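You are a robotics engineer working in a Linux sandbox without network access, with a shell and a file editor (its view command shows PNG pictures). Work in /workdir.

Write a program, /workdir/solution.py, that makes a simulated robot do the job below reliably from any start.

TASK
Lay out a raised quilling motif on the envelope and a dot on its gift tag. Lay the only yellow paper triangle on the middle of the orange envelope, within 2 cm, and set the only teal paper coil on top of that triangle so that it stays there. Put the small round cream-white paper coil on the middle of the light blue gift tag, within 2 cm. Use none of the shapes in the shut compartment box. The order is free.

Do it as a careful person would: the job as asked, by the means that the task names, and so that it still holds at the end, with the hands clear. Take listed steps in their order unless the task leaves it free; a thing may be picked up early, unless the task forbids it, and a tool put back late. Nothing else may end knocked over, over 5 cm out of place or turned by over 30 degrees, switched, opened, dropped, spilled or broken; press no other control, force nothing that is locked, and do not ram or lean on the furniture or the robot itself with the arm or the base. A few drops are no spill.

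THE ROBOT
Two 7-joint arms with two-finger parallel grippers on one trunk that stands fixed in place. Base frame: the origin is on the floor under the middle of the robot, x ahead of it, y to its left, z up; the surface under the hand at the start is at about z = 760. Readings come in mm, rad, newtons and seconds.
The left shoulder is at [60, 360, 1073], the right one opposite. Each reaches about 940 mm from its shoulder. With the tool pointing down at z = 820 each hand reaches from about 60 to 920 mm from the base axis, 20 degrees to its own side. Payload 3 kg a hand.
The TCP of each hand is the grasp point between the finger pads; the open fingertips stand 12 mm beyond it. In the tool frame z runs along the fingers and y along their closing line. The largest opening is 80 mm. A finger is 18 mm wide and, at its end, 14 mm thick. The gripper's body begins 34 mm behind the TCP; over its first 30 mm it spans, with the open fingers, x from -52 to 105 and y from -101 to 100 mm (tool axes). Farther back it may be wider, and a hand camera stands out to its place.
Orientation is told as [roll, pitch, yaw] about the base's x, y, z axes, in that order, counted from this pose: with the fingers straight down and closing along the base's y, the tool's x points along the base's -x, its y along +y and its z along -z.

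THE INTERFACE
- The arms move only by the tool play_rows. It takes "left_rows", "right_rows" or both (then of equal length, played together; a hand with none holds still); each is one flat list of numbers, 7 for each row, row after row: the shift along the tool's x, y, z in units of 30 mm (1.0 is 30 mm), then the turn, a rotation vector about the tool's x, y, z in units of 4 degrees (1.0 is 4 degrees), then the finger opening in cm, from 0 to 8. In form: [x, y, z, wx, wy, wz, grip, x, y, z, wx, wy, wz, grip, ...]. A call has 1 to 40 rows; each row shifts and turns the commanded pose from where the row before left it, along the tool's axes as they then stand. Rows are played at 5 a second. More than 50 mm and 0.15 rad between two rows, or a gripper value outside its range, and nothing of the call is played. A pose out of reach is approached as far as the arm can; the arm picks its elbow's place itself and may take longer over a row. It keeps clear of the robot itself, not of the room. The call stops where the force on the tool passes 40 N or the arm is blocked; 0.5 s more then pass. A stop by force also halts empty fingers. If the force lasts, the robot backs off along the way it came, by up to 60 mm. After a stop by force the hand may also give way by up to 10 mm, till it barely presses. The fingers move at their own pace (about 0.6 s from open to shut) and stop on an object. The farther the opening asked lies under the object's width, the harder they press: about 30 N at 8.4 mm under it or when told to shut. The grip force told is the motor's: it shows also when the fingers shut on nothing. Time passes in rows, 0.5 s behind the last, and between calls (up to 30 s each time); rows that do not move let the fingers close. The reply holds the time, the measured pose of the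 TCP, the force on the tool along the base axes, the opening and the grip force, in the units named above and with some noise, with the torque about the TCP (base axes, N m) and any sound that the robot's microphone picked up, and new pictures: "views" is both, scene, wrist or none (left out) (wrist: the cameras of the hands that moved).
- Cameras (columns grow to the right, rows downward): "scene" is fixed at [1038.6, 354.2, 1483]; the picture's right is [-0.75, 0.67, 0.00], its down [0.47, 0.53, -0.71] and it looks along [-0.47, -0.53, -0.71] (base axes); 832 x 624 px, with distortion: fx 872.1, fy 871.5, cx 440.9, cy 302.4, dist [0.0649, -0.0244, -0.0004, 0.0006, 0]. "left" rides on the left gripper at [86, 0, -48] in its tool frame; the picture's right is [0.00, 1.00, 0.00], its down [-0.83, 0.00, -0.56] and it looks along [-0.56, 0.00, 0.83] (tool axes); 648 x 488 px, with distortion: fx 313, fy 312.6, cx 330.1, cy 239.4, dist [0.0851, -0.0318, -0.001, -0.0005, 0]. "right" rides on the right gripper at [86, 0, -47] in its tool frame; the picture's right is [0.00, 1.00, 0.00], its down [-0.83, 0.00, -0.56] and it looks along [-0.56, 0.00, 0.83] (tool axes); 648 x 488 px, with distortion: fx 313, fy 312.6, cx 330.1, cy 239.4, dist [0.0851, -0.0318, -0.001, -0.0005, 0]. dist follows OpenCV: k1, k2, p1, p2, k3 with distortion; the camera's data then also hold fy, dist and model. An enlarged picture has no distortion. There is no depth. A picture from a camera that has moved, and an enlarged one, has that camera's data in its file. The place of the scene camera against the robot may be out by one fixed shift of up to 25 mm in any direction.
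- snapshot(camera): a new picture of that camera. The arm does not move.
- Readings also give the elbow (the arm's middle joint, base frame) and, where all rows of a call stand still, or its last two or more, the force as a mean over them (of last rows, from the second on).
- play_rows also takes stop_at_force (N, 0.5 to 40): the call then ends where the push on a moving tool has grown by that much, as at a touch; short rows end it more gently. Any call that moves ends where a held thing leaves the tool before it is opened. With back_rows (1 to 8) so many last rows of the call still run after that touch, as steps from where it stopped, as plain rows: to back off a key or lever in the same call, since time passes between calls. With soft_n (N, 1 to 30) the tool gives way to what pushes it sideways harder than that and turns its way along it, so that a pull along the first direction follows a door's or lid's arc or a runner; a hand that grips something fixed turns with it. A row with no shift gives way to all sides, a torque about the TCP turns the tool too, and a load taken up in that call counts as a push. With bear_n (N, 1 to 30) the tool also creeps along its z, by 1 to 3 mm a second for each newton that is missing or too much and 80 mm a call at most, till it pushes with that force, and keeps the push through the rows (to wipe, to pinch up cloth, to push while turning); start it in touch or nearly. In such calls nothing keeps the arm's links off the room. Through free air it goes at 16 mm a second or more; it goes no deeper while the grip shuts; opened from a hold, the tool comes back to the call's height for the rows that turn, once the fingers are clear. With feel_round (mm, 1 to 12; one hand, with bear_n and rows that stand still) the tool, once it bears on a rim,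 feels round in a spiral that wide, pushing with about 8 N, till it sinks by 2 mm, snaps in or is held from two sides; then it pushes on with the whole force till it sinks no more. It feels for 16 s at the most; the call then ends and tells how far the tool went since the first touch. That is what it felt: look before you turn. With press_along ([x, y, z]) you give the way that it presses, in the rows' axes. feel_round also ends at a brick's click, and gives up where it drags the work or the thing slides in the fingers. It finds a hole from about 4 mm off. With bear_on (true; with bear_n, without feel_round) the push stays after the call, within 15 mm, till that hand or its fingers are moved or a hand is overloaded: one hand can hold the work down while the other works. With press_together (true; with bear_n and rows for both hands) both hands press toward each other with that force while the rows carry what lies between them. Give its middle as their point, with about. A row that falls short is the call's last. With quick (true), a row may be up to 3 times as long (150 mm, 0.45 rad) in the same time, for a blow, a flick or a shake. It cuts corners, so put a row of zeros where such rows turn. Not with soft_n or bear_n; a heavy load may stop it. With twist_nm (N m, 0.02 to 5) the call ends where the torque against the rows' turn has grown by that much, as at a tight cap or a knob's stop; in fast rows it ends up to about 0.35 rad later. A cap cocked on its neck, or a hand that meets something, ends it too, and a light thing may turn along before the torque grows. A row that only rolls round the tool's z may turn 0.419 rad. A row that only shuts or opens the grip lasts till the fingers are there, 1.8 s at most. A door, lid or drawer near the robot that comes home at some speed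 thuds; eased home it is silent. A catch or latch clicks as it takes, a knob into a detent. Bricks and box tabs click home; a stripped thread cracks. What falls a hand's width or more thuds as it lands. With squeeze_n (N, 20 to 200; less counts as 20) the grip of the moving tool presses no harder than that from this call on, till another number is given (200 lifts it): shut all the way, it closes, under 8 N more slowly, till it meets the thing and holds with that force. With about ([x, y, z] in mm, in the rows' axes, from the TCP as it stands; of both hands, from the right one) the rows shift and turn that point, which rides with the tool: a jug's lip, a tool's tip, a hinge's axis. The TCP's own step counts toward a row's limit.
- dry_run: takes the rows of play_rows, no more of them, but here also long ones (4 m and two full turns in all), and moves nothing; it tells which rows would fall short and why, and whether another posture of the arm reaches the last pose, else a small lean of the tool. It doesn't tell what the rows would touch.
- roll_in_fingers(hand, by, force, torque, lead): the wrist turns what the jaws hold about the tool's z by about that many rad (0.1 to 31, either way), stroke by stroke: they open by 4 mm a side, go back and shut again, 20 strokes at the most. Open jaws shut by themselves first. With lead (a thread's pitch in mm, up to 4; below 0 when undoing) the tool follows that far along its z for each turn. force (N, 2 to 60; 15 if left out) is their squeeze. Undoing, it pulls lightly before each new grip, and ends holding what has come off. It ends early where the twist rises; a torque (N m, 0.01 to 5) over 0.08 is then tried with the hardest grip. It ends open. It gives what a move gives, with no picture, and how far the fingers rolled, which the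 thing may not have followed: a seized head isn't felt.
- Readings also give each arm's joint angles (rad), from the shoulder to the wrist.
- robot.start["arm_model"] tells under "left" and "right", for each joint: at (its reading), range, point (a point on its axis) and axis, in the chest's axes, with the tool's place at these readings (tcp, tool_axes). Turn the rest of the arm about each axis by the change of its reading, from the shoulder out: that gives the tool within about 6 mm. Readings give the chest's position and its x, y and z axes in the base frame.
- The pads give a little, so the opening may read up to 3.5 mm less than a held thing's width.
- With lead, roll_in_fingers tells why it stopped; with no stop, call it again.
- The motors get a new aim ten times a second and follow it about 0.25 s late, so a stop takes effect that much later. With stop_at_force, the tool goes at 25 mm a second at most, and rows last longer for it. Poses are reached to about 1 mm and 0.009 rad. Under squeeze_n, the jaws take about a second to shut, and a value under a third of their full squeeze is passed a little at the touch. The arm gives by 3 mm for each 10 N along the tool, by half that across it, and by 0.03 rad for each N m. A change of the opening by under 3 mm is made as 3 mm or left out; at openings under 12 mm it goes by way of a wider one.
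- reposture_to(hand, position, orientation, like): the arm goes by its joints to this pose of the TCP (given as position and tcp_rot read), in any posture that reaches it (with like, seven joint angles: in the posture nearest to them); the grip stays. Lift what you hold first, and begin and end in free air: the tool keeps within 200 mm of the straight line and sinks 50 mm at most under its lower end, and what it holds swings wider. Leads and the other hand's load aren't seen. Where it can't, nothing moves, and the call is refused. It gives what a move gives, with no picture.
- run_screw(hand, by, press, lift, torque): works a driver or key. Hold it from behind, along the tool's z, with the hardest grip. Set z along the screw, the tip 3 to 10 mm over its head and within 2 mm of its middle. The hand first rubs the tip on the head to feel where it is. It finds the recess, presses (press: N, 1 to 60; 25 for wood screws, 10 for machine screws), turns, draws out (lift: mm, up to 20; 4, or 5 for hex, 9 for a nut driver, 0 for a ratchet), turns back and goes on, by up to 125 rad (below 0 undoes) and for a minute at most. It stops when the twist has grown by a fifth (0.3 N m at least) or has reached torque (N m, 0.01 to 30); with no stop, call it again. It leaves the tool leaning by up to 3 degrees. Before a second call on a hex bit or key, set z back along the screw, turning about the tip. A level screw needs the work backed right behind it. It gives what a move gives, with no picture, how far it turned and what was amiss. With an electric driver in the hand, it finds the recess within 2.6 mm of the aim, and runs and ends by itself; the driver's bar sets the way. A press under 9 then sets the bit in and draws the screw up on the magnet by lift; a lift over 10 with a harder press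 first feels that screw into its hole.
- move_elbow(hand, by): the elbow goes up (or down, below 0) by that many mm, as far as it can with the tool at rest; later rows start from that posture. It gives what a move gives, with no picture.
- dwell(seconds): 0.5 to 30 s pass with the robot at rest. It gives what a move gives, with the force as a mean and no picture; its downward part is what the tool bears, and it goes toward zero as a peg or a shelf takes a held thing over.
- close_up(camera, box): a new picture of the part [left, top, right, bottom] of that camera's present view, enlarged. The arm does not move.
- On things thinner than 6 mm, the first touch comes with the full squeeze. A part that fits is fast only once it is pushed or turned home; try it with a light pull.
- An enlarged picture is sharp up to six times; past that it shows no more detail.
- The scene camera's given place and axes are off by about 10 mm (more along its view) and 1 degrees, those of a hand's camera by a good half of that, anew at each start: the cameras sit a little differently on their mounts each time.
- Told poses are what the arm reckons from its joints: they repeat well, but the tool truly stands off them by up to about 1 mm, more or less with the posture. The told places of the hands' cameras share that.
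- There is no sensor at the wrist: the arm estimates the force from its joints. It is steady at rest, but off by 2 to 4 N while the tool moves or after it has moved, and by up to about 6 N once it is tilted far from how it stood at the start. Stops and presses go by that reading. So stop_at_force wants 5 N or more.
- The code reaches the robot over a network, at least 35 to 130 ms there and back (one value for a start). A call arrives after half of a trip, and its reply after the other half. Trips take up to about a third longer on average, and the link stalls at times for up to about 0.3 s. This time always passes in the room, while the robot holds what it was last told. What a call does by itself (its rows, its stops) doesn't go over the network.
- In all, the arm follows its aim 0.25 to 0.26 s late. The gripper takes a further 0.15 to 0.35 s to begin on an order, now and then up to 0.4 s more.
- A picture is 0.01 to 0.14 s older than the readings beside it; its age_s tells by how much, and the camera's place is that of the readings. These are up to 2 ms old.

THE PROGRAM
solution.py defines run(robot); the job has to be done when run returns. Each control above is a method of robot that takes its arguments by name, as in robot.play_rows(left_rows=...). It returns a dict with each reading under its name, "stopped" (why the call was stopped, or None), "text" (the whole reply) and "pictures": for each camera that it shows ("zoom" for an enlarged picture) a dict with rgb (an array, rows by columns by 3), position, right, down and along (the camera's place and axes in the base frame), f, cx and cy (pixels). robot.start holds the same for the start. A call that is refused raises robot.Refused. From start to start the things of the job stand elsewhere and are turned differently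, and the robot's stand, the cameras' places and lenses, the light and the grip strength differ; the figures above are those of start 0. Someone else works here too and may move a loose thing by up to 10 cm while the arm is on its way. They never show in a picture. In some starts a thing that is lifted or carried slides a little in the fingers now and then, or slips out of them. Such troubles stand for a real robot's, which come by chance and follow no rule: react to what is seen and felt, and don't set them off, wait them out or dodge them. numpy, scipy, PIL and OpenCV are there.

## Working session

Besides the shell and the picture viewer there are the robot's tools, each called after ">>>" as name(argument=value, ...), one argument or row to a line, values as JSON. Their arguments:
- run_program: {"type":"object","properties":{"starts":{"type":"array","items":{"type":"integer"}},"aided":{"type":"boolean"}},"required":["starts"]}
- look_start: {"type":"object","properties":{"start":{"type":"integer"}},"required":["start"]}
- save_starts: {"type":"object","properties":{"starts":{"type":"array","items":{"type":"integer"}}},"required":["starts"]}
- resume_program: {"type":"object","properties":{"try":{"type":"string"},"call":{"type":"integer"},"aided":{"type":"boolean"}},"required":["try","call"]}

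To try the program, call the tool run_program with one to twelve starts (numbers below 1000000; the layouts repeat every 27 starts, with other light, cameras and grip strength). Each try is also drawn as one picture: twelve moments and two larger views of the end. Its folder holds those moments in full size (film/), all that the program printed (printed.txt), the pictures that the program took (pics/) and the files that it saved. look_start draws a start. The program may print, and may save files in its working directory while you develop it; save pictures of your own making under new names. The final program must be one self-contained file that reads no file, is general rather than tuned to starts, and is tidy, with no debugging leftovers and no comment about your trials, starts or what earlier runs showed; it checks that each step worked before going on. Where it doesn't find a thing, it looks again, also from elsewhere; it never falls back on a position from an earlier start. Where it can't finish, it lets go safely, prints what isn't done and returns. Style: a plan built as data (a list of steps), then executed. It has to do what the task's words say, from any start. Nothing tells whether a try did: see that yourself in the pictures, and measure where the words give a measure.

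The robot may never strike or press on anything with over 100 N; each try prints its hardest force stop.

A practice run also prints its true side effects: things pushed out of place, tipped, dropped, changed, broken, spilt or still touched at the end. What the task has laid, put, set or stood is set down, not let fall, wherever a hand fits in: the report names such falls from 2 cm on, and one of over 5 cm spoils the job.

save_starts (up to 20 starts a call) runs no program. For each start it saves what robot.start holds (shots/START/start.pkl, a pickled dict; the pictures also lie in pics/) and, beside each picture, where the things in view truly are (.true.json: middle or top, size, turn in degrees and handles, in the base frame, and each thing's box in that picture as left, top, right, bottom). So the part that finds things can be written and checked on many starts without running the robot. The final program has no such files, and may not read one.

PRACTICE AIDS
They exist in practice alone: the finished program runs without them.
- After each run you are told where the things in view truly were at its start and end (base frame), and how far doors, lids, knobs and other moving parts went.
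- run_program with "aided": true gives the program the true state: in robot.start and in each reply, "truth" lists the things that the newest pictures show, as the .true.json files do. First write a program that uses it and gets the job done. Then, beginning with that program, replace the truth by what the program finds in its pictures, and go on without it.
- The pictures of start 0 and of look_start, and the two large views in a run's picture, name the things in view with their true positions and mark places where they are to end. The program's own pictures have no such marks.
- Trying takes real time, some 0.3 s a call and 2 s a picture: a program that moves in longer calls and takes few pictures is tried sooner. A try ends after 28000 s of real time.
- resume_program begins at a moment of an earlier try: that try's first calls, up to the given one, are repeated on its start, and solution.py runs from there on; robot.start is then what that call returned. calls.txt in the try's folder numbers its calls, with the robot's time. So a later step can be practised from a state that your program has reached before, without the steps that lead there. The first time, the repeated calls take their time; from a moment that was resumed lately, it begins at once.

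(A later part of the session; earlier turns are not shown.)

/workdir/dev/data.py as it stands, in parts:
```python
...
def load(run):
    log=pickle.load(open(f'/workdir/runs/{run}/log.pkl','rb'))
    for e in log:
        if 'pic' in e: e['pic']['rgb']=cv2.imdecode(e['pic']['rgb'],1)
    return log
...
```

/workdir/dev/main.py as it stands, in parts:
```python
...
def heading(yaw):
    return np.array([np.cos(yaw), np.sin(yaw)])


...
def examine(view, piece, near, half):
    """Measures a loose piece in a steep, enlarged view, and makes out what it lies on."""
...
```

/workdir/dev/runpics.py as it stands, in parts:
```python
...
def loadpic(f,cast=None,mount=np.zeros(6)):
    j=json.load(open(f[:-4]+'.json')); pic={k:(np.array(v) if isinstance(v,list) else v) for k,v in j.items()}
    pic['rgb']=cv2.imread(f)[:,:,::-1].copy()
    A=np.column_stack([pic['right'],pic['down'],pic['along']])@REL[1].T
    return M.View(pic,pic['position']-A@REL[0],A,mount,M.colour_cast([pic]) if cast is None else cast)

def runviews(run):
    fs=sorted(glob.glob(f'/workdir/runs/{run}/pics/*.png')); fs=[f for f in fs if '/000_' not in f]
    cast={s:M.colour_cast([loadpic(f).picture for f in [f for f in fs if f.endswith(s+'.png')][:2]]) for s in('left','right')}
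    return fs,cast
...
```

>>> run_program(
  starts=[200,201,202,203,204,205,206,207,208,209],
)

```text
start 200: the program ran to its end; ended at 272 s after 151 calls; force stops 0; side effects: none; picture: runs/032_start200/film.png
truly, at the start (base frame, mm): quilled triangle middle [619.0, 194.0, 762.0], turned 41.0 degrees; gift envelope middle [700.0, 50.0, 760.0], turned -91.0 degrees; quilled coil middle [562.0, 57.0, 762.0], turned 123.0 degrees; quilled coil middle [520.0, -50.0, 762.0], turned -90.0 degrees; gift tag middle [754.0, -252.0, 760.0], turned -35.0 degrees; craft glue tip cap middle [670.0, -250.0, 767.0], turned -90.0 degrees; gift tag middle [740.0, -350.0, 760.0], turned -82.0 degrees; craft glue bottle middle [628.0, -15.0, 772.0], turned -20.0 degrees; orange envelope flap middle [699.0, -34.0, 760.0], turned to -0.0 degrees (shut 0.0, open 178.0); quilled triangle middle [671.0, 193.0, 762.0], turned -90.0 degrees; orange envelope end middle [699.0, -24.0, 761.0], turned to -0.6 degrees (shut 0.0, open 70.0); craft glue nozzle middle [643.0, 28.0, 772.0], turned -20.0 degrees; green envelope end middle [646.0, -529.0, 760.0], turned to 0.1 degrees (shut 0.0, open 70.0); orange envelope end middle [701.0, 124.0, 760.0], turned to 0.1 degrees (shut 0.0, open 70.0); gift envelope middle [720.0, -525.0, 760.0], turned 3.0 degrees; tweezer leg middle [664.0, 444.0, 765.0], turned to -0.0 degrees (shut 0.0, open 6.0)
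truly, at the end (base frame, mm): quilled triangle middle [702.0, 49.0, 764.0], turned -22.0 degrees; gift envelope middle [700.0, 50.0, 760.0], turned -91.0 degrees; quilled coil middle [701.0, 50.0, 769.0], turned 120.0 degrees; quilled coil middle [753.0, -253.0, 763.0], turned -90.0 degrees; gift tag middle [754.0, -252.0, 760.0], turned -35.0 degrees; green envelope end middle [646.0, -529.0, 760.0], turned to 0.1 degrees (shut 0.0, open 70.0); gift envelope middle [720.0, -525.0, 760.0], turned 3.0 degrees; craft glue tip cap middle [670.0, -250.0, 767.0], turned -90.0 degrees; gift tag middle [740.0, -350.0, 760.0], turned -82.0 degrees; quilled triangle middle [671.0, 193.0, 762.0], turned -90.0 degrees; green envelope end middle [794.0, -521.0, 761.0], turned to -0.6 degrees (shut 0.0, open 70.0); quilled triangle middle [802.0, 506.0, 766.0], turned -90.0 degrees; compartment box lid middle [818.0, 495.0, 783.0], turned to -0.0 degrees (shut 0.0, open 115.0); quilled triangle middle [804.0, 573.0, 766.0], turned -90.0 degrees; compartment box middle [822.0, 495.0, 772.0], turned -90.0 degrees
truly, parts that move: orange envelope flap turns from 0 (shut) to 178 (open) degrees: -0 at the start, -0 to -0 on the way, -0 at the end; orange envelope end turns from 0 (shut) to 70 (open) degrees: -0.6 at the start, -1 to -0.6 on the way, -0.6 at the end; green envelope end turns from 0 (shut) to 70 (open) degrees: 0.1 at the start, -0.6 to 0.1 on the way, -0.6 at the end; orange envelope end turns from 0 (shut) to 70 (open) degrees: 0.1 at the start, 0 to 0.1 on the way, 0.1 at the end; tweezer leg turns from 0 (shut) to 6 (open) degrees: -0 at the start, -0 to -0 on the way, -0 at the end; green envelope end turns from 0 (shut) to 70 (open) degrees: 0.1 at the start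, 0.1 to 0.1 on the way, 0.1 at the end; orange envelope end turns from 0 (shut) to 70 (open) degrees: 0.1 at the start, -0.6 to 0.1 on the way, -0.6 at the end; green envelope end turns from 0 (shut) to 70 (open) degrees: -0.6 at the start, -0.6 to -0.6 on the way, -0.6 at the end
Setback: the teal coil is no longer where it was.
Done: the motif is on the envelope and the dot is on the tag.

start 201: the program ran to its end; ended at 246 s after 135 calls; force stops 0; side effects: none; picture: runs/032_start201/film.png
truly, at the start (base frame, mm): quilled triangle middle [501.0, 205.0, 762.0], turned 119.0 degrees; gift envelope middle [650.0, 50.0, 760.0], turned -91.0 degrees; quilled coil middle [497.0, 288.0, 762.0], turned -30.0 degrees; quilled coil middle [428.0, -88.0, 762.0], turned 129.0 degrees; gift tag middle [605.0, -180.0, 760.0], turned 94.0 degrees; quilled triangle middle [621.0, 193.0, 762.0], turned -90.0 degrees; orange envelope end middle [651.0, 124.0, 760.0], turned to 0.1 degrees (shut 0.0, open 70.0); tweezer leg middle [614.0, 444.0, 765.0], turned to -0.0 degrees (shut 0.0, open 6.0); craft tweezers middle [620.0, 444.0, 765.0], turned -78.0 degrees; quilled triangle middle [724.0, 417.0, 766.0], turned -90.0 degrees; craft glue tip cap middle [620.0, -250.0, 767.0], turned -90.0 degrees; quilled triangle middle [748.0, 415.0, 766.0], turned -90.0 degrees; quilled triangle middle [725.0, 444.0, 766.0], turned -90.0 degrees; quilled triangle middle [724.0, 95.0, 762.0], turned -90.0 degrees; craft glue bottle middle [578.0, -15.0, 772.0], turned -20.0 degrees; craft glue nozzle middle [593.0, 28.0, 772.0], turned -20.0 degrees
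truly, at the end (base frame, mm): quilled triangle middle [649.0, 50.0, 764.0], turned 162.0 degrees; gift envelope middle [650.0, 50.0, 760.0], turned -91.0 degrees; quilled coil middle [650.0, 50.0, 769.0], turned -30.0 degrees; quilled coil middle [605.0, -179.0, 763.0], turned 130.0 degrees; gift tag middle [605.0, -180.0, 760.0], turned 94.0 degrees; green envelope end middle [596.0, -529.0, 760.0], turned to 0.1 degrees (shut 0.0, open 70.0); gift envelope middle [670.0, -525.0, 760.0], turned 3.0 degrees; craft glue tip cap middle [620.0, -250.0, 767.0], turned -90.0 degrees; gift tag middle [690.0, -350.0, 760.0], turned -82.0 degrees; green envelope end middle [744.0, -521.0, 761.0], turned to -0.6 degrees (shut 0.0, open 70.0); quilled triangle middle [621.0, 193.0, 762.0], turned -90.0 degrees; compartment box middle [772.0, 495.0, 772.0], turned -90.0 degrees
truly, parts that move: orange envelope end turns from 0 (shut) to 70 (open) degrees: 0.1 at the start, -0.6 to 0.1 on the way, -0.6 at the end; tweezer leg turns from 0 (shut) to 6 (open) degrees: -0 at the start, -0 to -0 on the way, -0 at the end; green envelope end turns from 0 (shut) to 70 (open) degrees: 0.1 at the start, 0.1 to 0.1 on the way, 0.1 at the end; green envelope end turns from 0 (shut) to 70 (open) degrees: 0.1 at the start, 0.1 to 0.1 on the way, 0.1 at the end; green envelope end turns from 0 (shut) to 70 (open) degrees: -0.6 at the start, -0.6 to -0.6 on the way, -0.6 at the end; orange envelope end turns from 0 (shut) to 70 (open) degrees: 0.1 at the start, 0 to 0.1 on the way, 0.1 at the end; orange envelope end turns from 0 (shut) to 70 (open) degrees: -0.6 at the start, -1.1 to -0.6 on the way, -0.6 at the end; orange envelope flap turns from 0 (shut) to 178 (open) degrees: -0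 at the start, -0 to -0 on the way, -0 at the end
Done: the motif is on the envelope and the dot is on the tag.

start 202: the program ran to its end; ended at 500 s after 269 calls; force stops 0; side effects: none; picture: runs/032_start202/film.png
truly, at the start (base frame, mm): quilled triangle middle [633.0, 102.0, 762.0], turned 156.0 degrees; gift envelope middle [750.0, -50.0, 760.0], turned -91.0 degrees; quilled coil middle [663.0, 195.0, 762.0], turned 41.0 degrees; quilled coil middle [542.0, -159.0, 762.0], turned -7.0 degrees; gift tag middle [643.0, -319.0, 760.0], turned -2.0 degrees; quilled triangle middle [721.0, 93.0, 762.0], turned -90.0 degrees; craft glue bottle middle [678.0, -115.0, 772.0], turned -20.0 degrees; craft glue tip cap middle [720.0, -350.0, 767.0], turned -90.0 degrees; tweezer leg middle [714.0, 344.0, 765.0], turned to -0.0 degrees (shut 0.0, open 6.0); craft tweezers middle [720.0, 344.0, 765.0], turned -78.0 degrees; orange envelope end middle [751.0, 24.0, 760.0], turned to 0.1 degrees (shut 0.0, open 70.0); craft glue nozzle middle [693.0, -72.0, 772.0], turned -20.0 degrees; orange envelope flap middle [749.0, -134.0, 760.0], turned to -0.0 degrees (shut 0.0, open 178.0); quilled triangle middle [824.0, 317.0, 766.0], turned -90.0 degrees; orange envelope end middle [749.0, -124.0, 761.0], turned to -0.6 degrees (shut 0.0, open 70.0); quilled triangle middle [825.0, 344.0, 766.0], turned -90.0 degrees
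truly, at the end (base frame, mm): quilled triangle middle [748.0, -49.0, 764.0], turned 156.0 degrees; gift envelope middle [750.0, -50.0, 760.0], turned -91.0 degrees; quilled coil middle [748.0, -49.0, 769.0], turned 41.0 degrees; quilled coil middle [643.0, -320.0, 763.0], turned -6.0 degrees; gift tag middle [643.0, -319.0, 760.0], turned -2.0 degrees; craft tweezers middle [720.0, 344.0, 765.0], turned -78.0 degrees; tweezer leg middle [714.0, 344.0, 765.0], turned to -0.0 degrees (shut 0.0, open 6.0); craft glue tip cap middle [720.0, -350.0, 767.0], turned -90.0 degrees; green envelope end middle [696.0, -629.0, 760.0], turned to 0.1 degrees (shut 0.0, open 70.0); gift tag middle [790.0, -450.0, 760.0], turned -82.0 degrees; gift envelope middle [770.0, -625.0, 760.0], turned 3.0 degrees
truly, parts that move: tweezer leg turns from 0 (shut) to 6 (open) degrees: -0 at the start, -0 to -0 on the way, -0 at the end; orange envelope end turns from 0 (shut) to 70 (open) degrees: 0.1 at the start, 0 to 0.1 on the way, 0.1 at the end; orange envelope flap turns from 0 (shut) to 178 (open) degrees: -0 at the start, -0 to -0 on the way, -0 at the end; orange envelope end turns from 0 (shut) to 70 (open) degrees: -0.6 at the start, -0.7 to -0.6 on the way, -0.7 at the end; orange envelope end turns from 0 (shut) to 70 (open) degrees: 0.1 at the start, -0.6 to 0.1 on the way, -0.6 at the end; green envelope end turns from 0 (shut) to 70 (open) degrees: 0.1 at the start, 0.1 to 0.1 on the way, 0.1 at the end; orange envelope end turns from 0 (shut) to 70 (open) degrees: -1.1 at the start, -1.1 to -0.6 on the way, -0.6 at the end; compartment box lid turns from 0 (shut) to 115 (open) degrees: -0 at the start, -0 to -0 on the way, -0 at the end
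Setback: the yellow triangle offers no sound grip.
Setback: the yellow triangle offers no sound grip.
Setback: the yellow triangle offers no sound grip.
Setback: the yellow triangle offers no sound grip.
Setback: the yellow triangle offers no sound grip.
Setback: the yellow triangle offers no sound grip.
Setback: the yellow triangle slipped out of the fingers.
Done: the motif is on the envelope and the dot is on the tag.

start 203: the program ran to its end; ended at 266 s after 144 calls; force stops 0; side effects: none; picture: runs/032_start203/film.png
truly, at the start (base frame, mm): quilled triangle middle [533.0, 102.0, 762.0], turned -79.0 degrees; gift envelope middle [750.0, -50.0, 760.0], turned -91.0 degrees; quilled coil middle [590.0, 6.0, 762.0], turned -41.0 degrees; quilled coil middle [510.0, -189.0, 762.0], turned -6.0 degrees; gift tag middle [763.0, -228.0, 760.0], turned -46.0 degrees; craft glue tip cap middle [720.0, -350.0, 767.0], turned -90.0 degrees; craft glue bottle middle [678.0, -115.0, 772.0], turned -20.0 degrees; orange envelope flap middle [749.0, -134.0, 760.0], turned to -0.0 degrees (shut 0.0, open 178.0); craft glue nozzle middle [693.0, -72.0, 772.0], turned -20.0 degrees; orange envelope end middle [749.0, -124.0, 761.0], turned to -0.6 degrees (shut 0.0, open 70.0); quilled triangle middle [721.0, 93.0, 762.0], turned -90.0 degrees; gift tag middle [790.0, -450.0, 760.0], turned -82.0 degrees; orange envelope end middle [751.0, 24.0, 760.0], turned to 0.1 degrees (shut 0.0, open 70.0); quilled triangle middle [850.0, -100.0, 763.0], turned -90.0 degrees; quilled triangle middle [803.0, -34.0, 762.0], turned -90.0 degrees; quilled triangle middle [843.0, -74.0, 762.0], turned -90.0 degrees
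truly, at the end (base frame, mm): quilled triangle middle [744.0, -48.0, 764.0], turned -23.0 degrees; gift envelope middle [750.0, -50.0, 760.0], turned -91.0 degrees; quilled coil middle [742.0, -47.0, 769.0], turned -42.0 degrees; quilled coil middle [762.0, -228.0, 763.0], turned -18.0 degrees; gift tag middle [763.0, -228.0, 760.0], turned -46.0 degrees; craft tweezers middle [720.0, 344.0, 765.0], turned -78.0 degrees; tweezer leg middle [714.0, 344.0, 765.0], turned to -0.0 degrees (shut 0.0, open 6.0); craft glue tip cap middle [720.0, -350.0, 767.0], turned -90.0 degrees; green envelope end middle [696.0, -629.0, 760.0], turned to 0.1 degrees (shut 0.0, open 70.0); gift tag middle [790.0, -450.0, 760.0], turned -82.0 degrees; gift envelope middle [770.0, -625.0, 760.0], turned 3.0 degrees
truly, parts that move: orange envelope flap turns from 0 (shut) to 178 (open) degrees: -0 at the start, -0 to -0 on the way, -0 at the end; orange envelope end turns from 0 (shut) to 70 (open) degrees: -0.6 at the start, -1.1 to -0.6 on the way, -0.6 at the end; orange envelope end turns from 0 (shut) to 70 (open) degrees: 0.1 at the start, 0 to 0.1 on the way, 0.1 at the end; orange envelope end turns from 0 (shut) to 70 (open) degrees: 0.1 at the start, -0.6 to 0.1 on the way, -0.6 at the end; green envelope end turns from 0 (shut) to 70 (open) degrees: 0.1 at the start, 0.1 to 0.1 on the way, 0.1 at the end; tweezer leg turns from 0 (shut) to 6 (open) degrees: -0 at the start, -0 to -0 on the way, -0 at the end; orange envelope end turns from 0 (shut) to 70 (open) degrees: -1.1 at the start, -1.1 to -0.6 on the way, -0.6 at the end
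Done: the motif is on the envelope and the dot is on the tag.

start 204: the program ran to its end; ended at 287 s after 168 calls; force stops 0; side effects: none; picture: runs/032_start204/film.png
truly, at the start (base frame, mm): quilled triangle middle [613.0, 194.0, 762.0], turned -94.0 degrees; gift envelope middle [700.0, 50.0, 760.0], turned -91.0 degrees; quilled coil middle [596.0, 312.0, 762.0], turned -34.0 degrees; quilled coil middle [381.0, -163.0, 762.0], turned 29.0 degrees; gift tag middle [749.0, -110.0, 760.0], turned 38.0 degrees; craft glue tip cap middle [670.0, -250.0, 767.0], turned -90.0 degrees; gift tag middle [740.0, -350.0, 760.0], turned -82.0 degrees; quilled triangle middle [671.0, 193.0, 762.0], turned -90.0 degrees; craft glue bottle middle [628.0, -15.0, 772.0], turned -20.0 degrees; tweezer leg middle [664.0, 444.0, 765.0], turned to -0.0 degrees (shut 0.0, open 6.0); orange envelope flap middle [699.0, -34.0, 760.0], turned to -0.0 degrees (shut 0.0, open 178.0); orange envelope end middle [701.0, 124.0, 760.0], turned to 0.1 degrees (shut 0.0, open 70.0); orange envelope end middle [699.0, -24.0, 761.0], turned to -0.6 degrees (shut 0.0, open 70.0); craft tweezers middle [670.0, 444.0, 765.0], turned -78.0 degrees; craft glue nozzle middle [643.0, 28.0, 772.0], turned -20.0 degrees; green envelope end middle [646.0, -529.0, 760.0], turned to 0.1 degrees (shut 0.0, open 70.0)
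truly, at the end (base frame, mm): quilled triangle middle [701.0, 49.0, 764.0], turned -23.0 degrees; gift envelope middle [700.0, 50.0, 760.0], turned -91.0 degrees; quilled coil middle [700.0, 49.0, 769.0], turned -34.0 degrees; quilled coil middle [749.0, -109.0, 763.0], turned 22.0 degrees; gift tag middle [749.0, -110.0, 760.0], turned 38.0 degrees; green envelope end middle [646.0, -529.0, 760.0], turned to 0.1 degrees (shut 0.0, open 70.0); gift envelope middle [720.0, -525.0, 760.0], turned 3.0 degrees; craft glue tip cap middle [670.0, -250.0, 767.0], turned -90.0 degrees; gift tag middle [740.0, -350.0, 760.0], turned -82.0 degrees; quilled triangle middle [671.0, 193.0, 762.0], turned -90.0 degrees; green envelope end middle [794.0, -521.0, 761.0], turned to -0.6 degrees (shut 0.0, open 70.0)
truly, parts that move: tweezer leg turns from 0 (shut) to 6 (open) degrees: -0 at the start, -0 to -0 on the way, -0 at the end; orange envelope flap turns from 0 (shut) to 178 (open) degrees: -0 at the start, -0 to -0 on the way, -0 at the end; orange envelope end turns from 0 (shut) to 70 (open) degrees: 0.1 at the start, 0 to 0.1 on the way, 0.1 at the end; orange envelope end turns from 0 (shut) to 70 (open) degrees: -0.6 at the start, -1.1 to -0.6 on the way, -0.6 at the end; green envelope end turns from 0 (shut) to 70 (open) degrees: 0.1 at the start, 0.1 to 0.1 on the way, 0.1 at the end; green envelope end turns from 0 (shut) to 70 (open) degrees: 0.1 at the start, 0.1 to 0.1 on the way, 0.1 at the end; orange envelope end turns from 0 (shut) to 70 (open) degrees: 0.1 at the start, -0.6 to 0.1 on the way, -0.6 at the end; green envelope end turns from 0 (shut) to 70 (open) degrees: -0.6 at the start, -0.6 to -0.6 on the way, -0.6 at the end
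Setback: the teal coil slipped out of the fingers.
Done: the motif is on the envelope and the dot is on the tag.

start 205: the program ran to its end; ended at 247 s after 138 calls; force stops 0; side effects: none; picture: runs/032_start205/film.png
truly, at the start (base frame, mm): quilled triangle middle [498.0, 148.0, 762.0], turned -94.0 degrees; gift envelope middle [700.0, 0.0, 760.0], turned -91.0 degrees; quilled coil middle [569.0, 123.0, 762.0], turned 110.0 degrees; quilled coil middle [429.0, -175.0, 762.0], turned -93.0 degrees; gift tag middle [739.0, -207.0, 760.0], turned 55.0 degrees; craft glue tip cap middle [670.0, -300.0, 767.0], turned -90.0 degrees; quilled triangle middle [671.0, 143.0, 762.0], turned -90.0 degrees; gift tag middle [740.0, -400.0, 760.0], turned -82.0 degrees; orange envelope end middle [701.0, 74.0, 760.0], turned to 0.1 degrees (shut 0.0, open 70.0); tweezer leg middle [664.0, 394.0, 765.0], turned to -0.0 degrees (shut 0.0, open 6.0); craft glue nozzle middle [643.0, -22.0, 772.0], turned -20.0 degrees; craft tweezers middle [670.0, 394.0, 765.0], turned -78.0 degrees; craft glue bottle middle [628.0, -65.0, 772.0], turned -20.0 degrees; orange envelope flap middle [699.0, -84.0, 760.0], turned to -0.0 degrees (shut 0.0, open 178.0); green envelope end middle [646.0, -579.0, 760.0], turned to 0.1 degrees (shut 0.0, open 70.0); quilled triangle middle [773.0, 46.0, 762.0], turned -90.0 degrees
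truly, at the end (base frame, mm): quilled triangle middle [702.0, -1.0, 764.0], turned -25.0 degrees; gift envelope middle [700.0, 0.0, 760.0], turned -91.0 degrees; quilled coil middle [700.0, 0.0, 769.0], turned 111.0 degrees; quilled coil middle [740.0, -209.0, 763.0], turned -90.0 degrees; gift tag middle [739.0, -207.0, 760.0], turned 55.0 degrees; tweezer leg middle [664.0, 394.0, 765.0], turned to -0.0 degrees (shut 0.0, open 6.0); craft tweezers middle [670.0, 394.0, 765.0], turned -78.0 degrees; green envelope end middle [646.0, -579.0, 760.0], turned to 0.1 degrees (shut 0.0, open 70.0); craft glue tip cap middle [670.0, -300.0, 767.0], turned -90.0 degrees; felt pen middle [676.0, 613.0, 765.0], turned -16.0 degrees; gift tag middle [740.0, -400.0, 760.0], turned -82.0 degrees; gift envelope middle [720.0, -575.0, 760.0], turned 3.0 degrees; pen cap middle [728.0, 598.0, 765.0], turned -16.0 degrees; green envelope end middle [794.0, -571.0, 761.0], turned to -0.6 degrees (shut 0.0, open 70.0); compartment box middle [822.0, 445.0, 772.0], turned -90.0 degrees; quilled triangle middle [671.0, 143.0, 762.0], turned -90.0 degrees
truly, parts that move: orange envelope end turns from 0 (shut) to 70 (open) degrees: 0.1 at the start, -0.6 to 0.1 on the way, -0.6 at the end; tweezer leg turns from 0 (shut) to 6 (open) degrees: -0 at the start, -0 to -0 on the way, -0 at the end; orange envelope flap turns from 0 (shut) to 178 (open) degrees: -0 at the start, -0 to -0 on the way, -0 at the end; green envelope end turns from 0 (shut) to 70 (open) degrees: 0.1 at the start, 0.1 to 0.1 on the way, 0.1 at the end; green envelope end turns from 0 (shut) to 70 (open) degrees: 0.1 at the start, 0.1 to 0.1 on the way, 0.1 at the end; green envelope end turns from 0 (shut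) to 70 (open) degrees: -0.6 at the start, -0.6 to -0.6 on the way, -0.6 at the end; orange envelope end turns from 0 (shut) to 70 (open) degrees: -0.6 at the start, -0.6 to -0.6 on the way, -0.6 at the end; orange envelope end turns from 0 (shut) to 70 (open) degrees: 0.1 at the start, 0 to 0.1 on the way, 0.1 at the end
Done: the motif is on the envelope and the dot is on the tag.

start 206: the program ran to its end; ended at 249 s after 142 calls; force stops 0; side effects: none; picture: runs/032_start206/film.png
truly, at the start (base frame, mm): quilled triangle middle [427.0, 109.0, 762.0], turned -28.0 degrees; gift envelope middle [700.0, 50.0, 760.0], turned -91.0 degrees; quilled coil middle [565.0, 74.0, 762.0], turned -15.0 degrees; quilled coil middle [494.0, -72.0, 762.0], turned 142.0 degrees; gift tag middle [649.0, -168.0, 760.0], turned -130.0 degrees; quilled triangle middle [671.0, 193.0, 762.0], turned -90.0 degrees; orange envelope end middle [701.0, 124.0, 760.0], turned to 0.1 degrees (shut 0.0, open 70.0); craft glue nozzle middle [643.0, 28.0, 772.0], turned -20.0 degrees; craft glue tip cap middle [670.0, -250.0, 767.0], turned -90.0 degrees; quilled triangle middle [774.0, 95.0, 762.0], turned -90.0 degrees; quilled triangle middle [753.0, 66.0, 762.0], turned -90.0 degrees; craft glue bottle middle [628.0, -15.0, 772.0], turned -20.0 degrees; tweezer leg middle [664.0, 444.0, 765.0], turned to -0.0 degrees (shut 0.0, open 6.0); quilled triangle middle [794.0, 78.0, 762.0], turned -90.0 degrees; craft tweezers middle [670.0, 444.0, 765.0], turned -78.0 degrees; orange envelope end middle [699.0, -24.0, 761.0], turned to -0.6 degrees (shut 0.0, open 70.0)
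truly, at the end (base frame, mm): quilled triangle middle [701.0, 48.0, 764.0], turned -24.0 degrees; gift envelope middle [700.0, 50.0, 760.0], turned -91.0 degrees; quilled coil middle [700.0, 49.0, 769.0], turned -16.0 degrees; quilled coil middle [649.0, -168.0, 763.0], turned 140.0 degrees; gift tag middle [649.0, -168.0, 760.0], turned -130.0 degrees; tweezer leg middle [664.0, 444.0, 765.0], turned to -0.0 degrees (shut 0.0, open 6.0); green envelope end middle [646.0, -529.0, 760.0], turned to 0.1 degrees (shut 0.0, open 70.0); gift envelope middle [720.0, -525.0, 760.0], turned 3.0 degrees; craft glue tip cap middle [670.0, -250.0, 767.0], turned -90.0 degrees; gift tag middle [740.0, -350.0, 760.0], turned -82.0 degrees; quilled triangle middle [671.0, 193.0, 762.0], turned -90.0 degrees; green envelope end middle [794.0, -521.0, 761.0], turned to -0.6 degrees (shut 0.0, open 70.0); compartment box lid middle [818.0, 495.0, 783.0], turned to -0.0 degrees (shut 0.0, open 115.0); compartment box middle [822.0, 495.0, 772.0], turned -90.0 degrees
truly, parts that move: orange envelope end turns from 0 (shut) to 70 (open) degrees: 0.1 at the start, 0 to 0.1 on the way, 0.1 at the end; tweezer leg turns from 0 (shut) to 6 (open) degrees: -0 at the start, -0 to -0 on the way, -0 at the end; orange envelope end turns from 0 (shut) to 70 (open) degrees: -0.6 at the start, -1.1 to -0.6 on the way, -0.6 at the end; green envelope end turns from 0 (shut) to 70 (open) degrees: 0.1 at the start, -0.6 to 0.1 on the way, -0.6 at the end; green envelope end turns from 0 (shut) to 70 (open) degrees: 0.1 at the start, 0.1 to 0.1 on the way, 0.1 at the end; orange envelope end turns from 0 (shut) to 70 (open) degrees: 0.1 at the start, -0.6 to 0.1 on the way, -0.6 at the end;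 green envelope end turns from 0 (shut) to 70 (open) degrees: -0.6 at the start, -0.6 to -0.6 on the way, -0.6 at the end; orange envelope flap turns from 0 (shut) to 178 (open) degrees: -0 at the start, -0 to -0 on the way, -0 at the end
Done: the motif is on the envelope and the dot is on the tag.

start 207: the program ran to its end; ended at 276 s after 150 calls; force stops 0; side effects: none; picture: runs/032_start207/film.png
truly, at the start (base frame, mm): quilled triangle middle [530.0, 158.0, 762.0], turned -90.0 degrees; gift envelope middle [650.0, 0.0, 760.0], turned -91.0 degrees; quilled coil middle [568.0, 175.0, 762.0], turned -81.0 degrees; quilled coil middle [452.0, -117.0, 762.0], turned 131.0 degrees; gift tag middle [637.0, -177.0, 760.0], turned -59.0 degrees; quilled triangle middle [621.0, 143.0, 762.0], turned -90.0 degrees; craft glue tip cap middle [620.0, -300.0, 767.0], turned -90.0 degrees; orange envelope end middle [651.0, 74.0, 760.0], turned to 0.1 degrees (shut 0.0, open 70.0); craft glue bottle middle [578.0, -65.0, 772.0], turned -20.0 degrees; orange envelope flap middle [649.0, -84.0, 760.0], turned to -0.0 degrees (shut 0.0, open 178.0); orange envelope end middle [649.0, -74.0, 761.0], turned to -0.6 degrees (shut 0.0, open 70.0); quilled triangle middle [724.0, 45.0, 762.0], turned -90.0 degrees; craft glue nozzle middle [593.0, -22.0, 772.0], turned -20.0 degrees; quilled triangle middle [703.0, 16.0, 762.0], turned -90.0 degrees; quilled triangle middle [744.0, 28.0, 762.0], turned -90.0 degrees; gift tag middle [690.0, -400.0, 760.0], turned -82.0 degrees
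truly, at the end (base frame, mm): quilled triangle middle [651.0, -1.0, 764.0], turned -24.0 degrees; gift envelope middle [650.0, 0.0, 760.0], turned -91.0 degrees; quilled coil middle [650.0, -1.0, 769.0], turned -80.0 degrees; quilled coil middle [636.0, -178.0, 763.0], turned 138.0 degrees; gift tag middle [637.0, -177.0, 760.0], turned -59.0 degrees; craft tweezers middle [620.0, 394.0, 765.0], turned -78.0 degrees; tweezer leg middle [614.0, 394.0, 765.0], turned to -0.0 degrees (shut 0.0, open 6.0); green envelope end middle [596.0, -579.0, 760.0], turned to 0.1 degrees (shut 0.0, open 70.0); craft glue tip cap middle [620.0, -300.0, 767.0], turned -90.0 degrees; gift tag middle [690.0, -400.0, 760.0], turned -82.0 degrees; gift envelope middle [670.0, -575.0, 760.0], turned 3.0 degrees; compartment box lid middle [768.0, 445.0, 783.0], turned to -0.0 degrees (shut 0.0, open 115.0); compartment box middle [772.0, 445.0, 772.0], turned -90.0 degrees; green envelope end middle [744.0, -571.0, 761.0], turned to -0.6 degrees (shut 0.0, open 70.0); quilled triangle middle [621.0, 143.0, 762.0], turned -90.0 degrees
truly, parts that move: orange envelope end turns from 0 (shut) to 70 (open) degrees: 0.1 at the start, 0 to 0.1 on the way, 0.1 at the end; orange envelope flap turns from 0 (shut) to 178 (open) degrees: -0 at the start, -0 to -0 on the way, -0 at the end; orange envelope end turns from 0 (shut) to 70 (open) degrees: -0.6 at the start, -1.1 to -0.6 on the way, -0.6 at the end; orange envelope end turns from 0 (shut) to 70 (open) degrees: 0.1 at the start, -0.6 to 0.1 on the way, -0.6 at the end; tweezer leg turns from 0 (shut) to 6 (open) degrees: -0 at the start, -0 to -0 on the way, -0 at the end; green envelope end turns from 0 (shut) to 70 (open) degrees: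 -0.6 at the start, -0.6 to -0.6 on the way, -0.6 at the end; compartment box lid turns from 0 (shut) to 115 (open) degrees: -0 at the start, -0 to -0 on the way, -0 at the end; green envelope end turns from 0 (shut) to 70 (open) degrees: 0.1 at the start, 0.1 to 0.1 on the way, 0.1 at the end
Done: the motif is on the envelope and the dot is on the tag.

start 208: the program ran to its end; ended at 320 s after 183 calls; force stops 0; side effects: none; picture: runs/032_start208/film.png
truly, at the start (base frame, mm): quilled triangle middle [520.0, 106.0, 762.0], turned 33.0 degrees; gift envelope middle [650.0, -50.0, 760.0], turned -91.0 degrees; quilled coil middle [552.0, 68.0, 762.0], turned -91.0 degrees; quilled coil middle [488.0, -121.0, 762.0], turned -114.0 degrees; gift tag middle [621.0, -428.0, 760.0], turned -84.0 degrees; quilled triangle middle [621.0, 93.0, 762.0], turned -90.0 degrees; craft glue nozzle middle [593.0, -72.0, 772.0], turned -20.0 degrees; orange envelope end middle [651.0, 24.0, 760.0], turned to 0.1 degrees (shut 0.0, open 70.0); craft glue bottle middle [578.0, -115.0, 772.0], turned -20.0 degrees; craft glue tip cap middle [620.0, -350.0, 767.0], turned -90.0 degrees; quilled triangle middle [703.0, -34.0, 762.0], turned -90.0 degrees; quilled triangle middle [723.0, -4.0, 762.0], turned -90.0 degrees; orange envelope end middle [649.0, -124.0, 761.0], turned to -0.6 degrees (shut 0.0, open 70.0); orange envelope flap middle [649.0, -134.0, 760.0], turned to -0.0 degrees (shut 0.0, open 178.0); quilled triangle middle [744.0, -22.0, 762.0], turned -90.0 degrees; quilled triangle middle [753.0, -45.0, 762.0], turned -90.0 degrees
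truly, at the end (base frame, mm): quilled triangle middle [652.0, -51.0, 764.0], turned -22.0 degrees; gift envelope middle [650.0, -50.0, 760.0], turned -91.0 degrees; quilled coil middle [651.0, -51.0, 769.0], turned -150.0 degrees; quilled coil middle [620.0, -427.0, 763.0], turned -137.0 degrees; gift tag middle [621.0, -428.0, 760.0], turned -84.0 degrees; craft tweezers middle [620.0, 344.0, 765.0], turned -78.0 degrees; tweezer leg middle [614.0, 344.0, 765.0], turned to -0.0 degrees (shut 0.0, open 6.0); craft glue tip cap middle [620.0, -350.0, 767.0], turned -90.0 degrees; felt pen middle [626.0, 563.0, 765.0], turned -16.0 degrees; green envelope end middle [596.0, -629.0, 760.0], turned to 0.1 degrees (shut 0.0, open 70.0); gift tag middle [690.0, -450.0, 760.0], turned -82.0 degrees; pen cap middle [678.0, 548.0, 765.0], turned -16.0 degrees; gift envelope middle [670.0, -625.0, 760.0], turned 3.0 degrees; quilled triangle middle [753.0, 474.0, 766.0], turned -90.0 degrees; quilled triangle middle [752.0, 406.0, 766.0], turned -90.0 degrees; compartment box lid middle [768.0, 395.0, 783.0], turned to -0.0 degrees (shut 0.0, open 115.0)
truly, parts that move: orange envelope end turns from 0 (shut) to 70 (open) degrees: 0.1 at the start, 0 to 0.1 on the way, 0.1 at the end; orange envelope end turns from 0 (shut) to 70 (open) degrees: -0.6 at the start, -1.1 to -0.6 on the way, -0.6 at the end; orange envelope flap turns from 0 (shut) to 178 (open) degrees: -0 at the start, -0 to -0 on the way, -0 at the end; green envelope end turns from 0 (shut) to 70 (open) degrees: 0.1 at the start, 0.1 to 0.1 on the way, 0.1 at the end; green envelope end turns from 0 (shut) to 70 (open) degrees: 0.1 at the start, 0.1 to 0.1 on the way, 0.1 at the end; tweezer leg turns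 from 0 (shut) to 6 (open) degrees: -0 at the start, -0 to -0 on the way, -0 at the end; orange envelope end turns from 0 (shut) to 70 (open) degrees: 0.1 at the start, -0.6 to 0.1 on the way, -0.6 at the end; green envelope end turns from 0 (shut) to 70 (open) degrees: -0.6 at the start, -0.6 to -0.6 on the way, -0.6 at the end
Checked: the teal coil lies 5 mm from the middle of the yellow triangle.
Done: the motif is on the envelope and the dot is on the tag.

start 209: the program ran to its end; ended at 298 s after 165 calls; force stops 0; side effects: none; picture: runs/032_start209/film.png
truly, at the start (base frame, mm): quilled triangle middle [452.0, 71.0, 762.0], turned 105.0 degrees; gift envelope middle [700.0, 0.0, 760.0], turned -91.0 degrees; quilled coil middle [547.0, 82.0, 762.0], turned -112.0 degrees; quilled coil middle [477.0, -113.0, 762.0], turned -130.0 degrees; gift tag middle [623.0, -180.0, 760.0], turned 68.0 degrees; quilled triangle middle [671.0, 143.0, 762.0], turned -90.0 degrees; craft glue tip cap middle [670.0, -300.0, 767.0], turned -90.0 degrees; orange envelope end middle [701.0, 74.0, 760.0], turned to 0.1 degrees (shut 0.0, open 70.0); tweezer leg middle [664.0, 394.0, 765.0], turned to -0.0 degrees (shut 0.0, open 6.0); craft tweezers middle [670.0, 394.0, 765.0], turned -78.0 degrees; quilled triangle middle [773.0, 367.0, 766.0], turned -90.0 degrees; quilled triangle middle [798.0, 365.0, 766.0], turned -90.0 degrees; quilled triangle middle [775.0, 394.0, 766.0], turned -90.0 degrees; quilled triangle middle [773.0, 46.0, 762.0], turned -90.0 degrees; craft glue bottle middle [628.0, -65.0, 772.0], turned -20.0 degrees; craft glue nozzle middle [643.0, -22.0, 772.0], turned -20.0 degrees
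truly, at the end (base frame, mm): quilled triangle middle [699.0, 0.0, 764.0], turned 156.0 degrees; gift envelope middle [700.0, 0.0, 760.0], turned -91.0 degrees; quilled coil middle [700.0, 0.0, 769.0], turned -113.0 degrees; quilled coil middle [623.0, -181.0, 763.0], turned -131.0 degrees; gift tag middle [623.0, -180.0, 760.0], turned 68.0 degrees; tweezer leg middle [664.0, 394.0, 765.0], turned to -0.0 degrees (shut 0.0, open 6.0); craft tweezers middle [670.0, 394.0, 765.0], turned -78.0 degrees; green envelope end middle [646.0, -579.0, 760.0], turned to 0.1 degrees (shut 0.0, open 70.0); craft glue tip cap middle [670.0, -300.0, 767.0], turned -90.0 degrees; felt pen middle [676.0, 613.0, 765.0], turned -16.0 degrees; gift tag middle [740.0, -400.0, 760.0], turned -82.0 degrees; gift envelope middle [720.0, -575.0, 760.0], turned 3.0 degrees; pen cap middle [728.0, 598.0, 765.0], turned -16.0 degrees; quilled triangle middle [777.0, 458.0, 766.0], turned -90.0 degrees; quilled triangle middle [775.0, 394.0, 766.0], turned -90.0 degrees; quilled triangle middle [774.0, 521.0, 766.0], turned -90.0 degrees
truly, parts that move: orange envelope end turns from 0 (shut) to 70 (open) degrees: 0.1 at the start, -0.6 to 0.1 on the way, -0.6 at the end; tweezer leg turns from 0 (shut) to 6 (open) degrees: -0 at the start, -0 to -0 on the way, -0 at the end; green envelope end turns from 0 (shut) to 70 (open) degrees: 0.1 at the start, -0.6 to 0.1 on the way, 0.1 at the end; green envelope end turns from 0 (shut) to 70 (open) degrees: 0.1 at the start, 0.1 to 0.1 on the way, 0.1 at the end; green envelope end turns from 0 (shut) to 70 (open) degrees: -0.6 at the start, -0.6 to -0.6 on the way, -0.6 at the end; orange envelope flap turns from 0 (shut) to 178 (open) degrees: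 -0 at the start, -0 to -0 on the way, -0 at the end; orange envelope end turns from 0 (shut) to 70 (open) degrees: -0.6 at the start, -1.1 to -0.6 on the way, -0.6 at the end; orange envelope end turns from 0 (shut) to 70 (open) degrees: 0.1 at the start, 0 to 0.1 on the way, 0.1 at the end
Setback: the teal coil slipped out of the fingers.
Done: the motif is on the envelope and the dot is on the tag.
```

```bash
cd /workdir && cp solution.py dev/good_032.py && ls runs/032_start202 && head -c 600 runs/032_start202/calls.txt; echo; ls runs/032_start202/pics | grep png | tr '\n' ' ' | cut -c1-1300; echo; ls runs/032_start208/pics | grep png | tail -32 | tr '\n' ' '
```

```text
calls.txt
film
film.png
pics
printed.txt
solution.py
1 2.4 s play_rows
2 4.8 s play_rows
3 4.9 s snapshot
4 7.5 s play_rows
5 7.7 s snapshot
6 10.7 s play_rows
7 13.5 s play_rows
8 13.6 s snapshot
9 16.2 s play_rows
10 16.3 s snapshot
11 29.3 s play_rows
12 29.4 s close_up
13 31.2 s play_rows
14 31.3 s close_up
15 34.4 s play_rows
16 34.5 s close_up
17 37.5 s play_rows
18 37.6 s close_up
19 40.8 s play_rows
20 40.9 s close_up
21 44.0 s play_rows
22 44.1 s close_up
23 45.9 s play_rows
24 46.0 s close_up
25 49.1 s play_rows
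26 49.1 s snapshot
27 51.1 s play_rows
28 51.2 s snapshot
29 53.7 s play_rows
30 53.8 s snapshot
31 57.2 s play_rows
32 58.6 
000_left.png 000_right.png 000_scene.png 003_left.png 006_left.png 010_right.png 012_right.png 015_zoom.png 017_zoom.png 020_zoom.png 022_zoom.png 025_zoom.png 027_zoom.png 030_zoom.png 032_right.png 035_right.png 037_right.png 041_zoom.png 058_zoom.png 060_right.png 066_zoom.png 068_zoom.png 070_zoom.png 073_left.png 075_zoom.png 077_zoom.png 080_zoom.png 082_zoom.png 085_zoom.png 087_zoom.png 089_zoom.png 093_right.png 097_left.png 099_left.png 102_zoom.png 104_left.png 106_zoom.png 110_right.png 114_left.png 116_left.png 119_zoom.png 121_left.png 123_zoom.png 127_right.png 130_left.png 133_left.png 135_zoom.png 137_left.png 139_zoom.png 143_right.png 147_left.png 149_left.png 151_zoom.png 153_left.png 155_zoom.png 160_right.png 164_left.png 166_left.png 168_zoom.png 170_left.png 172_zoom.png 176_right.png 180_left.png 182_left.png 185_zoom.png 187_left.png 189_zoom.png 193_right.png 198_left.png 200_left.png 204_zoom.png 222_zoom.png 224_right.png 226_right.png 228_right.png 231_zoom.png 248_zoom.png 250_right.png 255_zoom.png 260_zoom.png 265_left.png 267_left.png 271_zoom.png 280_zoom.png 281_zoom.png 285_zoom.png 293_zoom.png 295_zoom.png 298_zoom.png 300_right.png 302_zoom.png 304_right.png 306_zoom.png 308_zoom.png 

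092_left.png 095_left.png 098_zoom.png 124_zoom.png 126_right.png 131_zoom.png 133_zoom.png 135_left.png 138_left.png 141_zoom.png 151_zoom.png 152_zoom.png 156_zoom.png 160_zoom.png 167_zoom.png 170_zoom.png 172_zoom.png 174_zoom.png 176_right.png 178_right.png 181_zoom.png 191_zoom.png 192_zoom.png 195_zoom.png 199_zoom.png 201_zoom.png 204_zoom.png 206_right.png 208_zoom.png 210_right.png 212_zoom.png 214_zoom.png 
```

```bash
cd /workdir/dev && cat > v13.py <<'EOF'
from runpics import *
run='032_start202'; fs,cast=runviews(run)
for n in (89,102,119,135,151,168,185):
    v=loadpic(f'../runs/{run}/pics/{n:03d}_zoom.png',cast['left'])
    s=M.examine(v,M.TRIANGLE,v.tcp[:2]-[35,0],30)
    ys=np.arange(-np.pi/2,np.pi/2,0.05); w=np.ptp(s.outline@M.heading(ys+np.pi/2),axis=0)
    loc=[(round(y,2),round(float(x),1)) for i,(y,x) in enumerate(zip(ys,w)) if x<=min(w[(i+k)%len(w)] for k in range(-4,5))+0.06]
    print(n,s.xy,loc)
print(np.round(w[::2],1))
ims=[cv2.resize(cv2.imread(f'../runs/032_start208/pics/{n}_zoom.png'),(320,240)) for n in (151,152,156,160,167,170,172,181,191,192,195,199)]
cv2.imwrite('/tmp/a.png',np.vstack([np.hstack(ims[i:i+4]) for i in (0,4,8)]))
EOF
python3 v13.py
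```

```text
89 [725.95 134.35] [(np.float64(-1.57), 12.6), (np.float64(-1.52), 12.6), (np.float64(-1.47), 12.6)]Traceback (most recent call last):
  File "/workdir/dev/v13.py", line 6, in <module>
    ys=np.arange(-np.pi/2,np.pi/2,0.05); w=np.ptp(s.outline@M.heading(ys+np.pi/2),axis=0)
                                                  ^^^^^^^^^
AttributeError: 'NoneType' object has no attribute 'outline'
```

View /tmp/a.png

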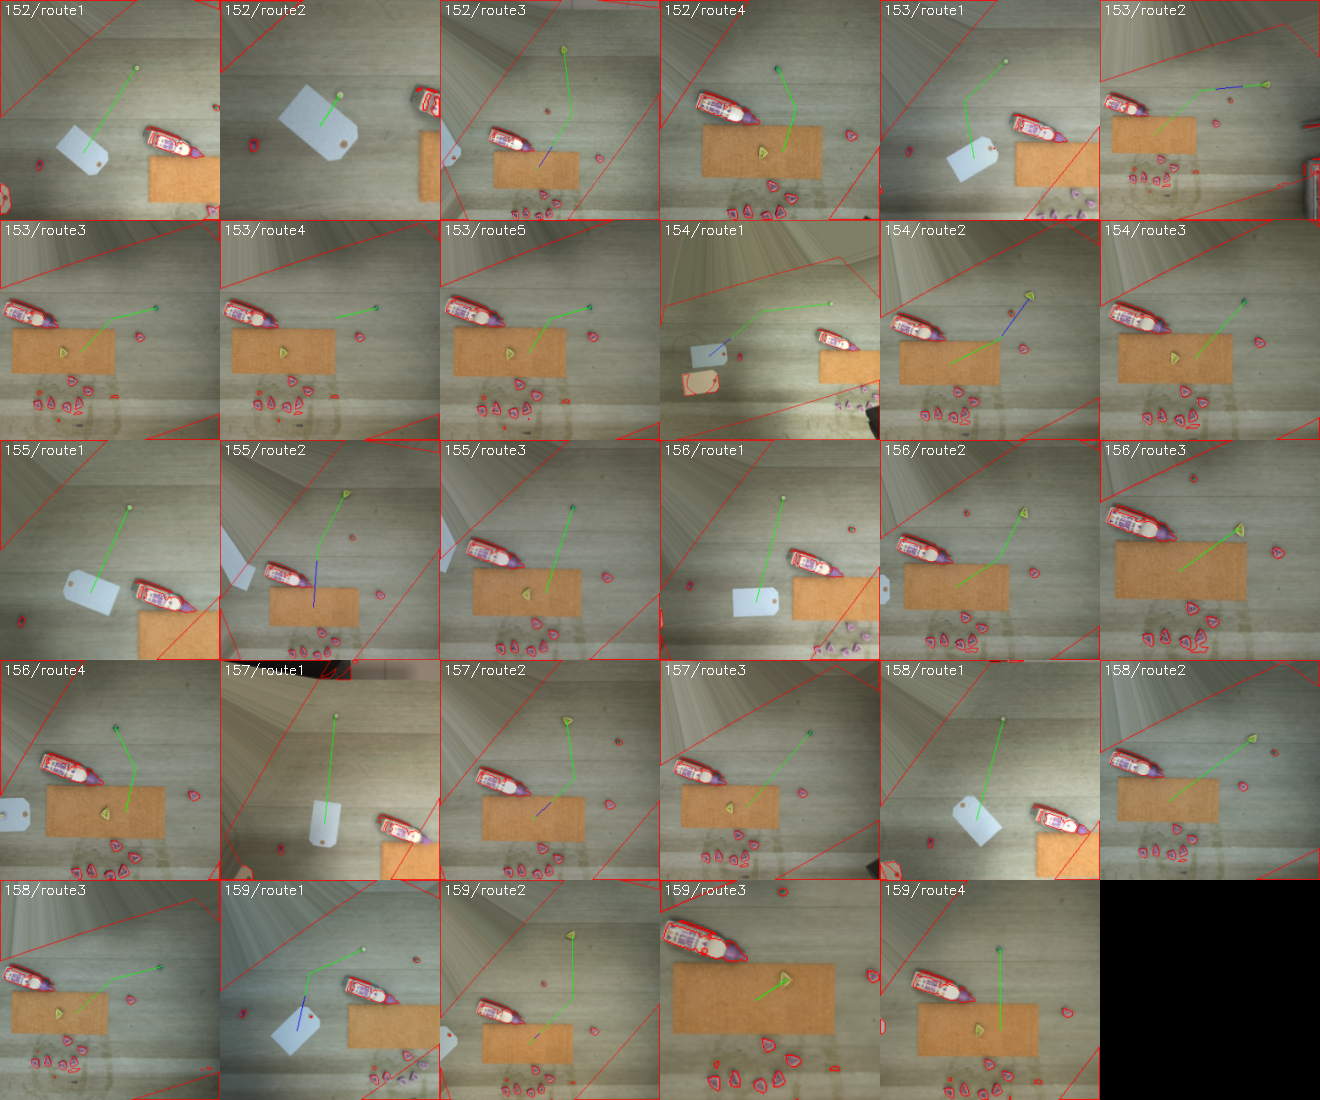

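```bash
cd /workdir/dev && python3 - <<'EOF'
import cv2,numpy as np,pickle
ims=[cv2.putText(cv2.resize(cv2.imread(f'../runs/032_start208/pics/{n}_zoom.png'),(280,210)),str(n),(3,16),0,0.5,(255,255,255),1) for n in (151,152,156,160,167,170,172,181,191,192,195,199)]
cv2.imwrite('/tmp/a.png',np.vstack([np.hstack(ims[i:i+4]) for i in (0,4,8)]))
s=pickle.load(open('/workdir/shots/0/start.pkl','rb'))
for side in('left','right'):
    m=s['arm_model'][side]; J=m['joints'] if isinstance(m,dict) and 'joints' in m else m
    print(side,[(j['at'],j['range']) for j in J] if isinstance(J,list) else list(J.keys()))
EOF
grep -l "1\.4[0-9]" /workdir/runs/0*/log.txt | head -3; grep -h "choose_grip.*=> \[-\?1\.[345]" /workdir/runs/0*/log.txt | cut -c1-120
```

```text
left ['at', 'range', 'point', 'axis', 'slides', 'tcp', 'tool_axes']
right ['at', 'range', 'point', 'axis', 'slides', 'tcp', 'tool_axes']
/workdir/runs/011_start1/log.txt
/workdir/runs/013_start114/log.txt
/workdir/runs/013_start116/log.txt
choose_grip [view yellow triangle S([423.9 161.6],760.0) []] => [1.40 0]
choose_grip [view yellow triangle S([458.8 143.1],760.0) []] => [-1.35 0]
choose_grip [view yellow triangle S([458.1 143.1],760.0) []] => [-1.35 0]
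```

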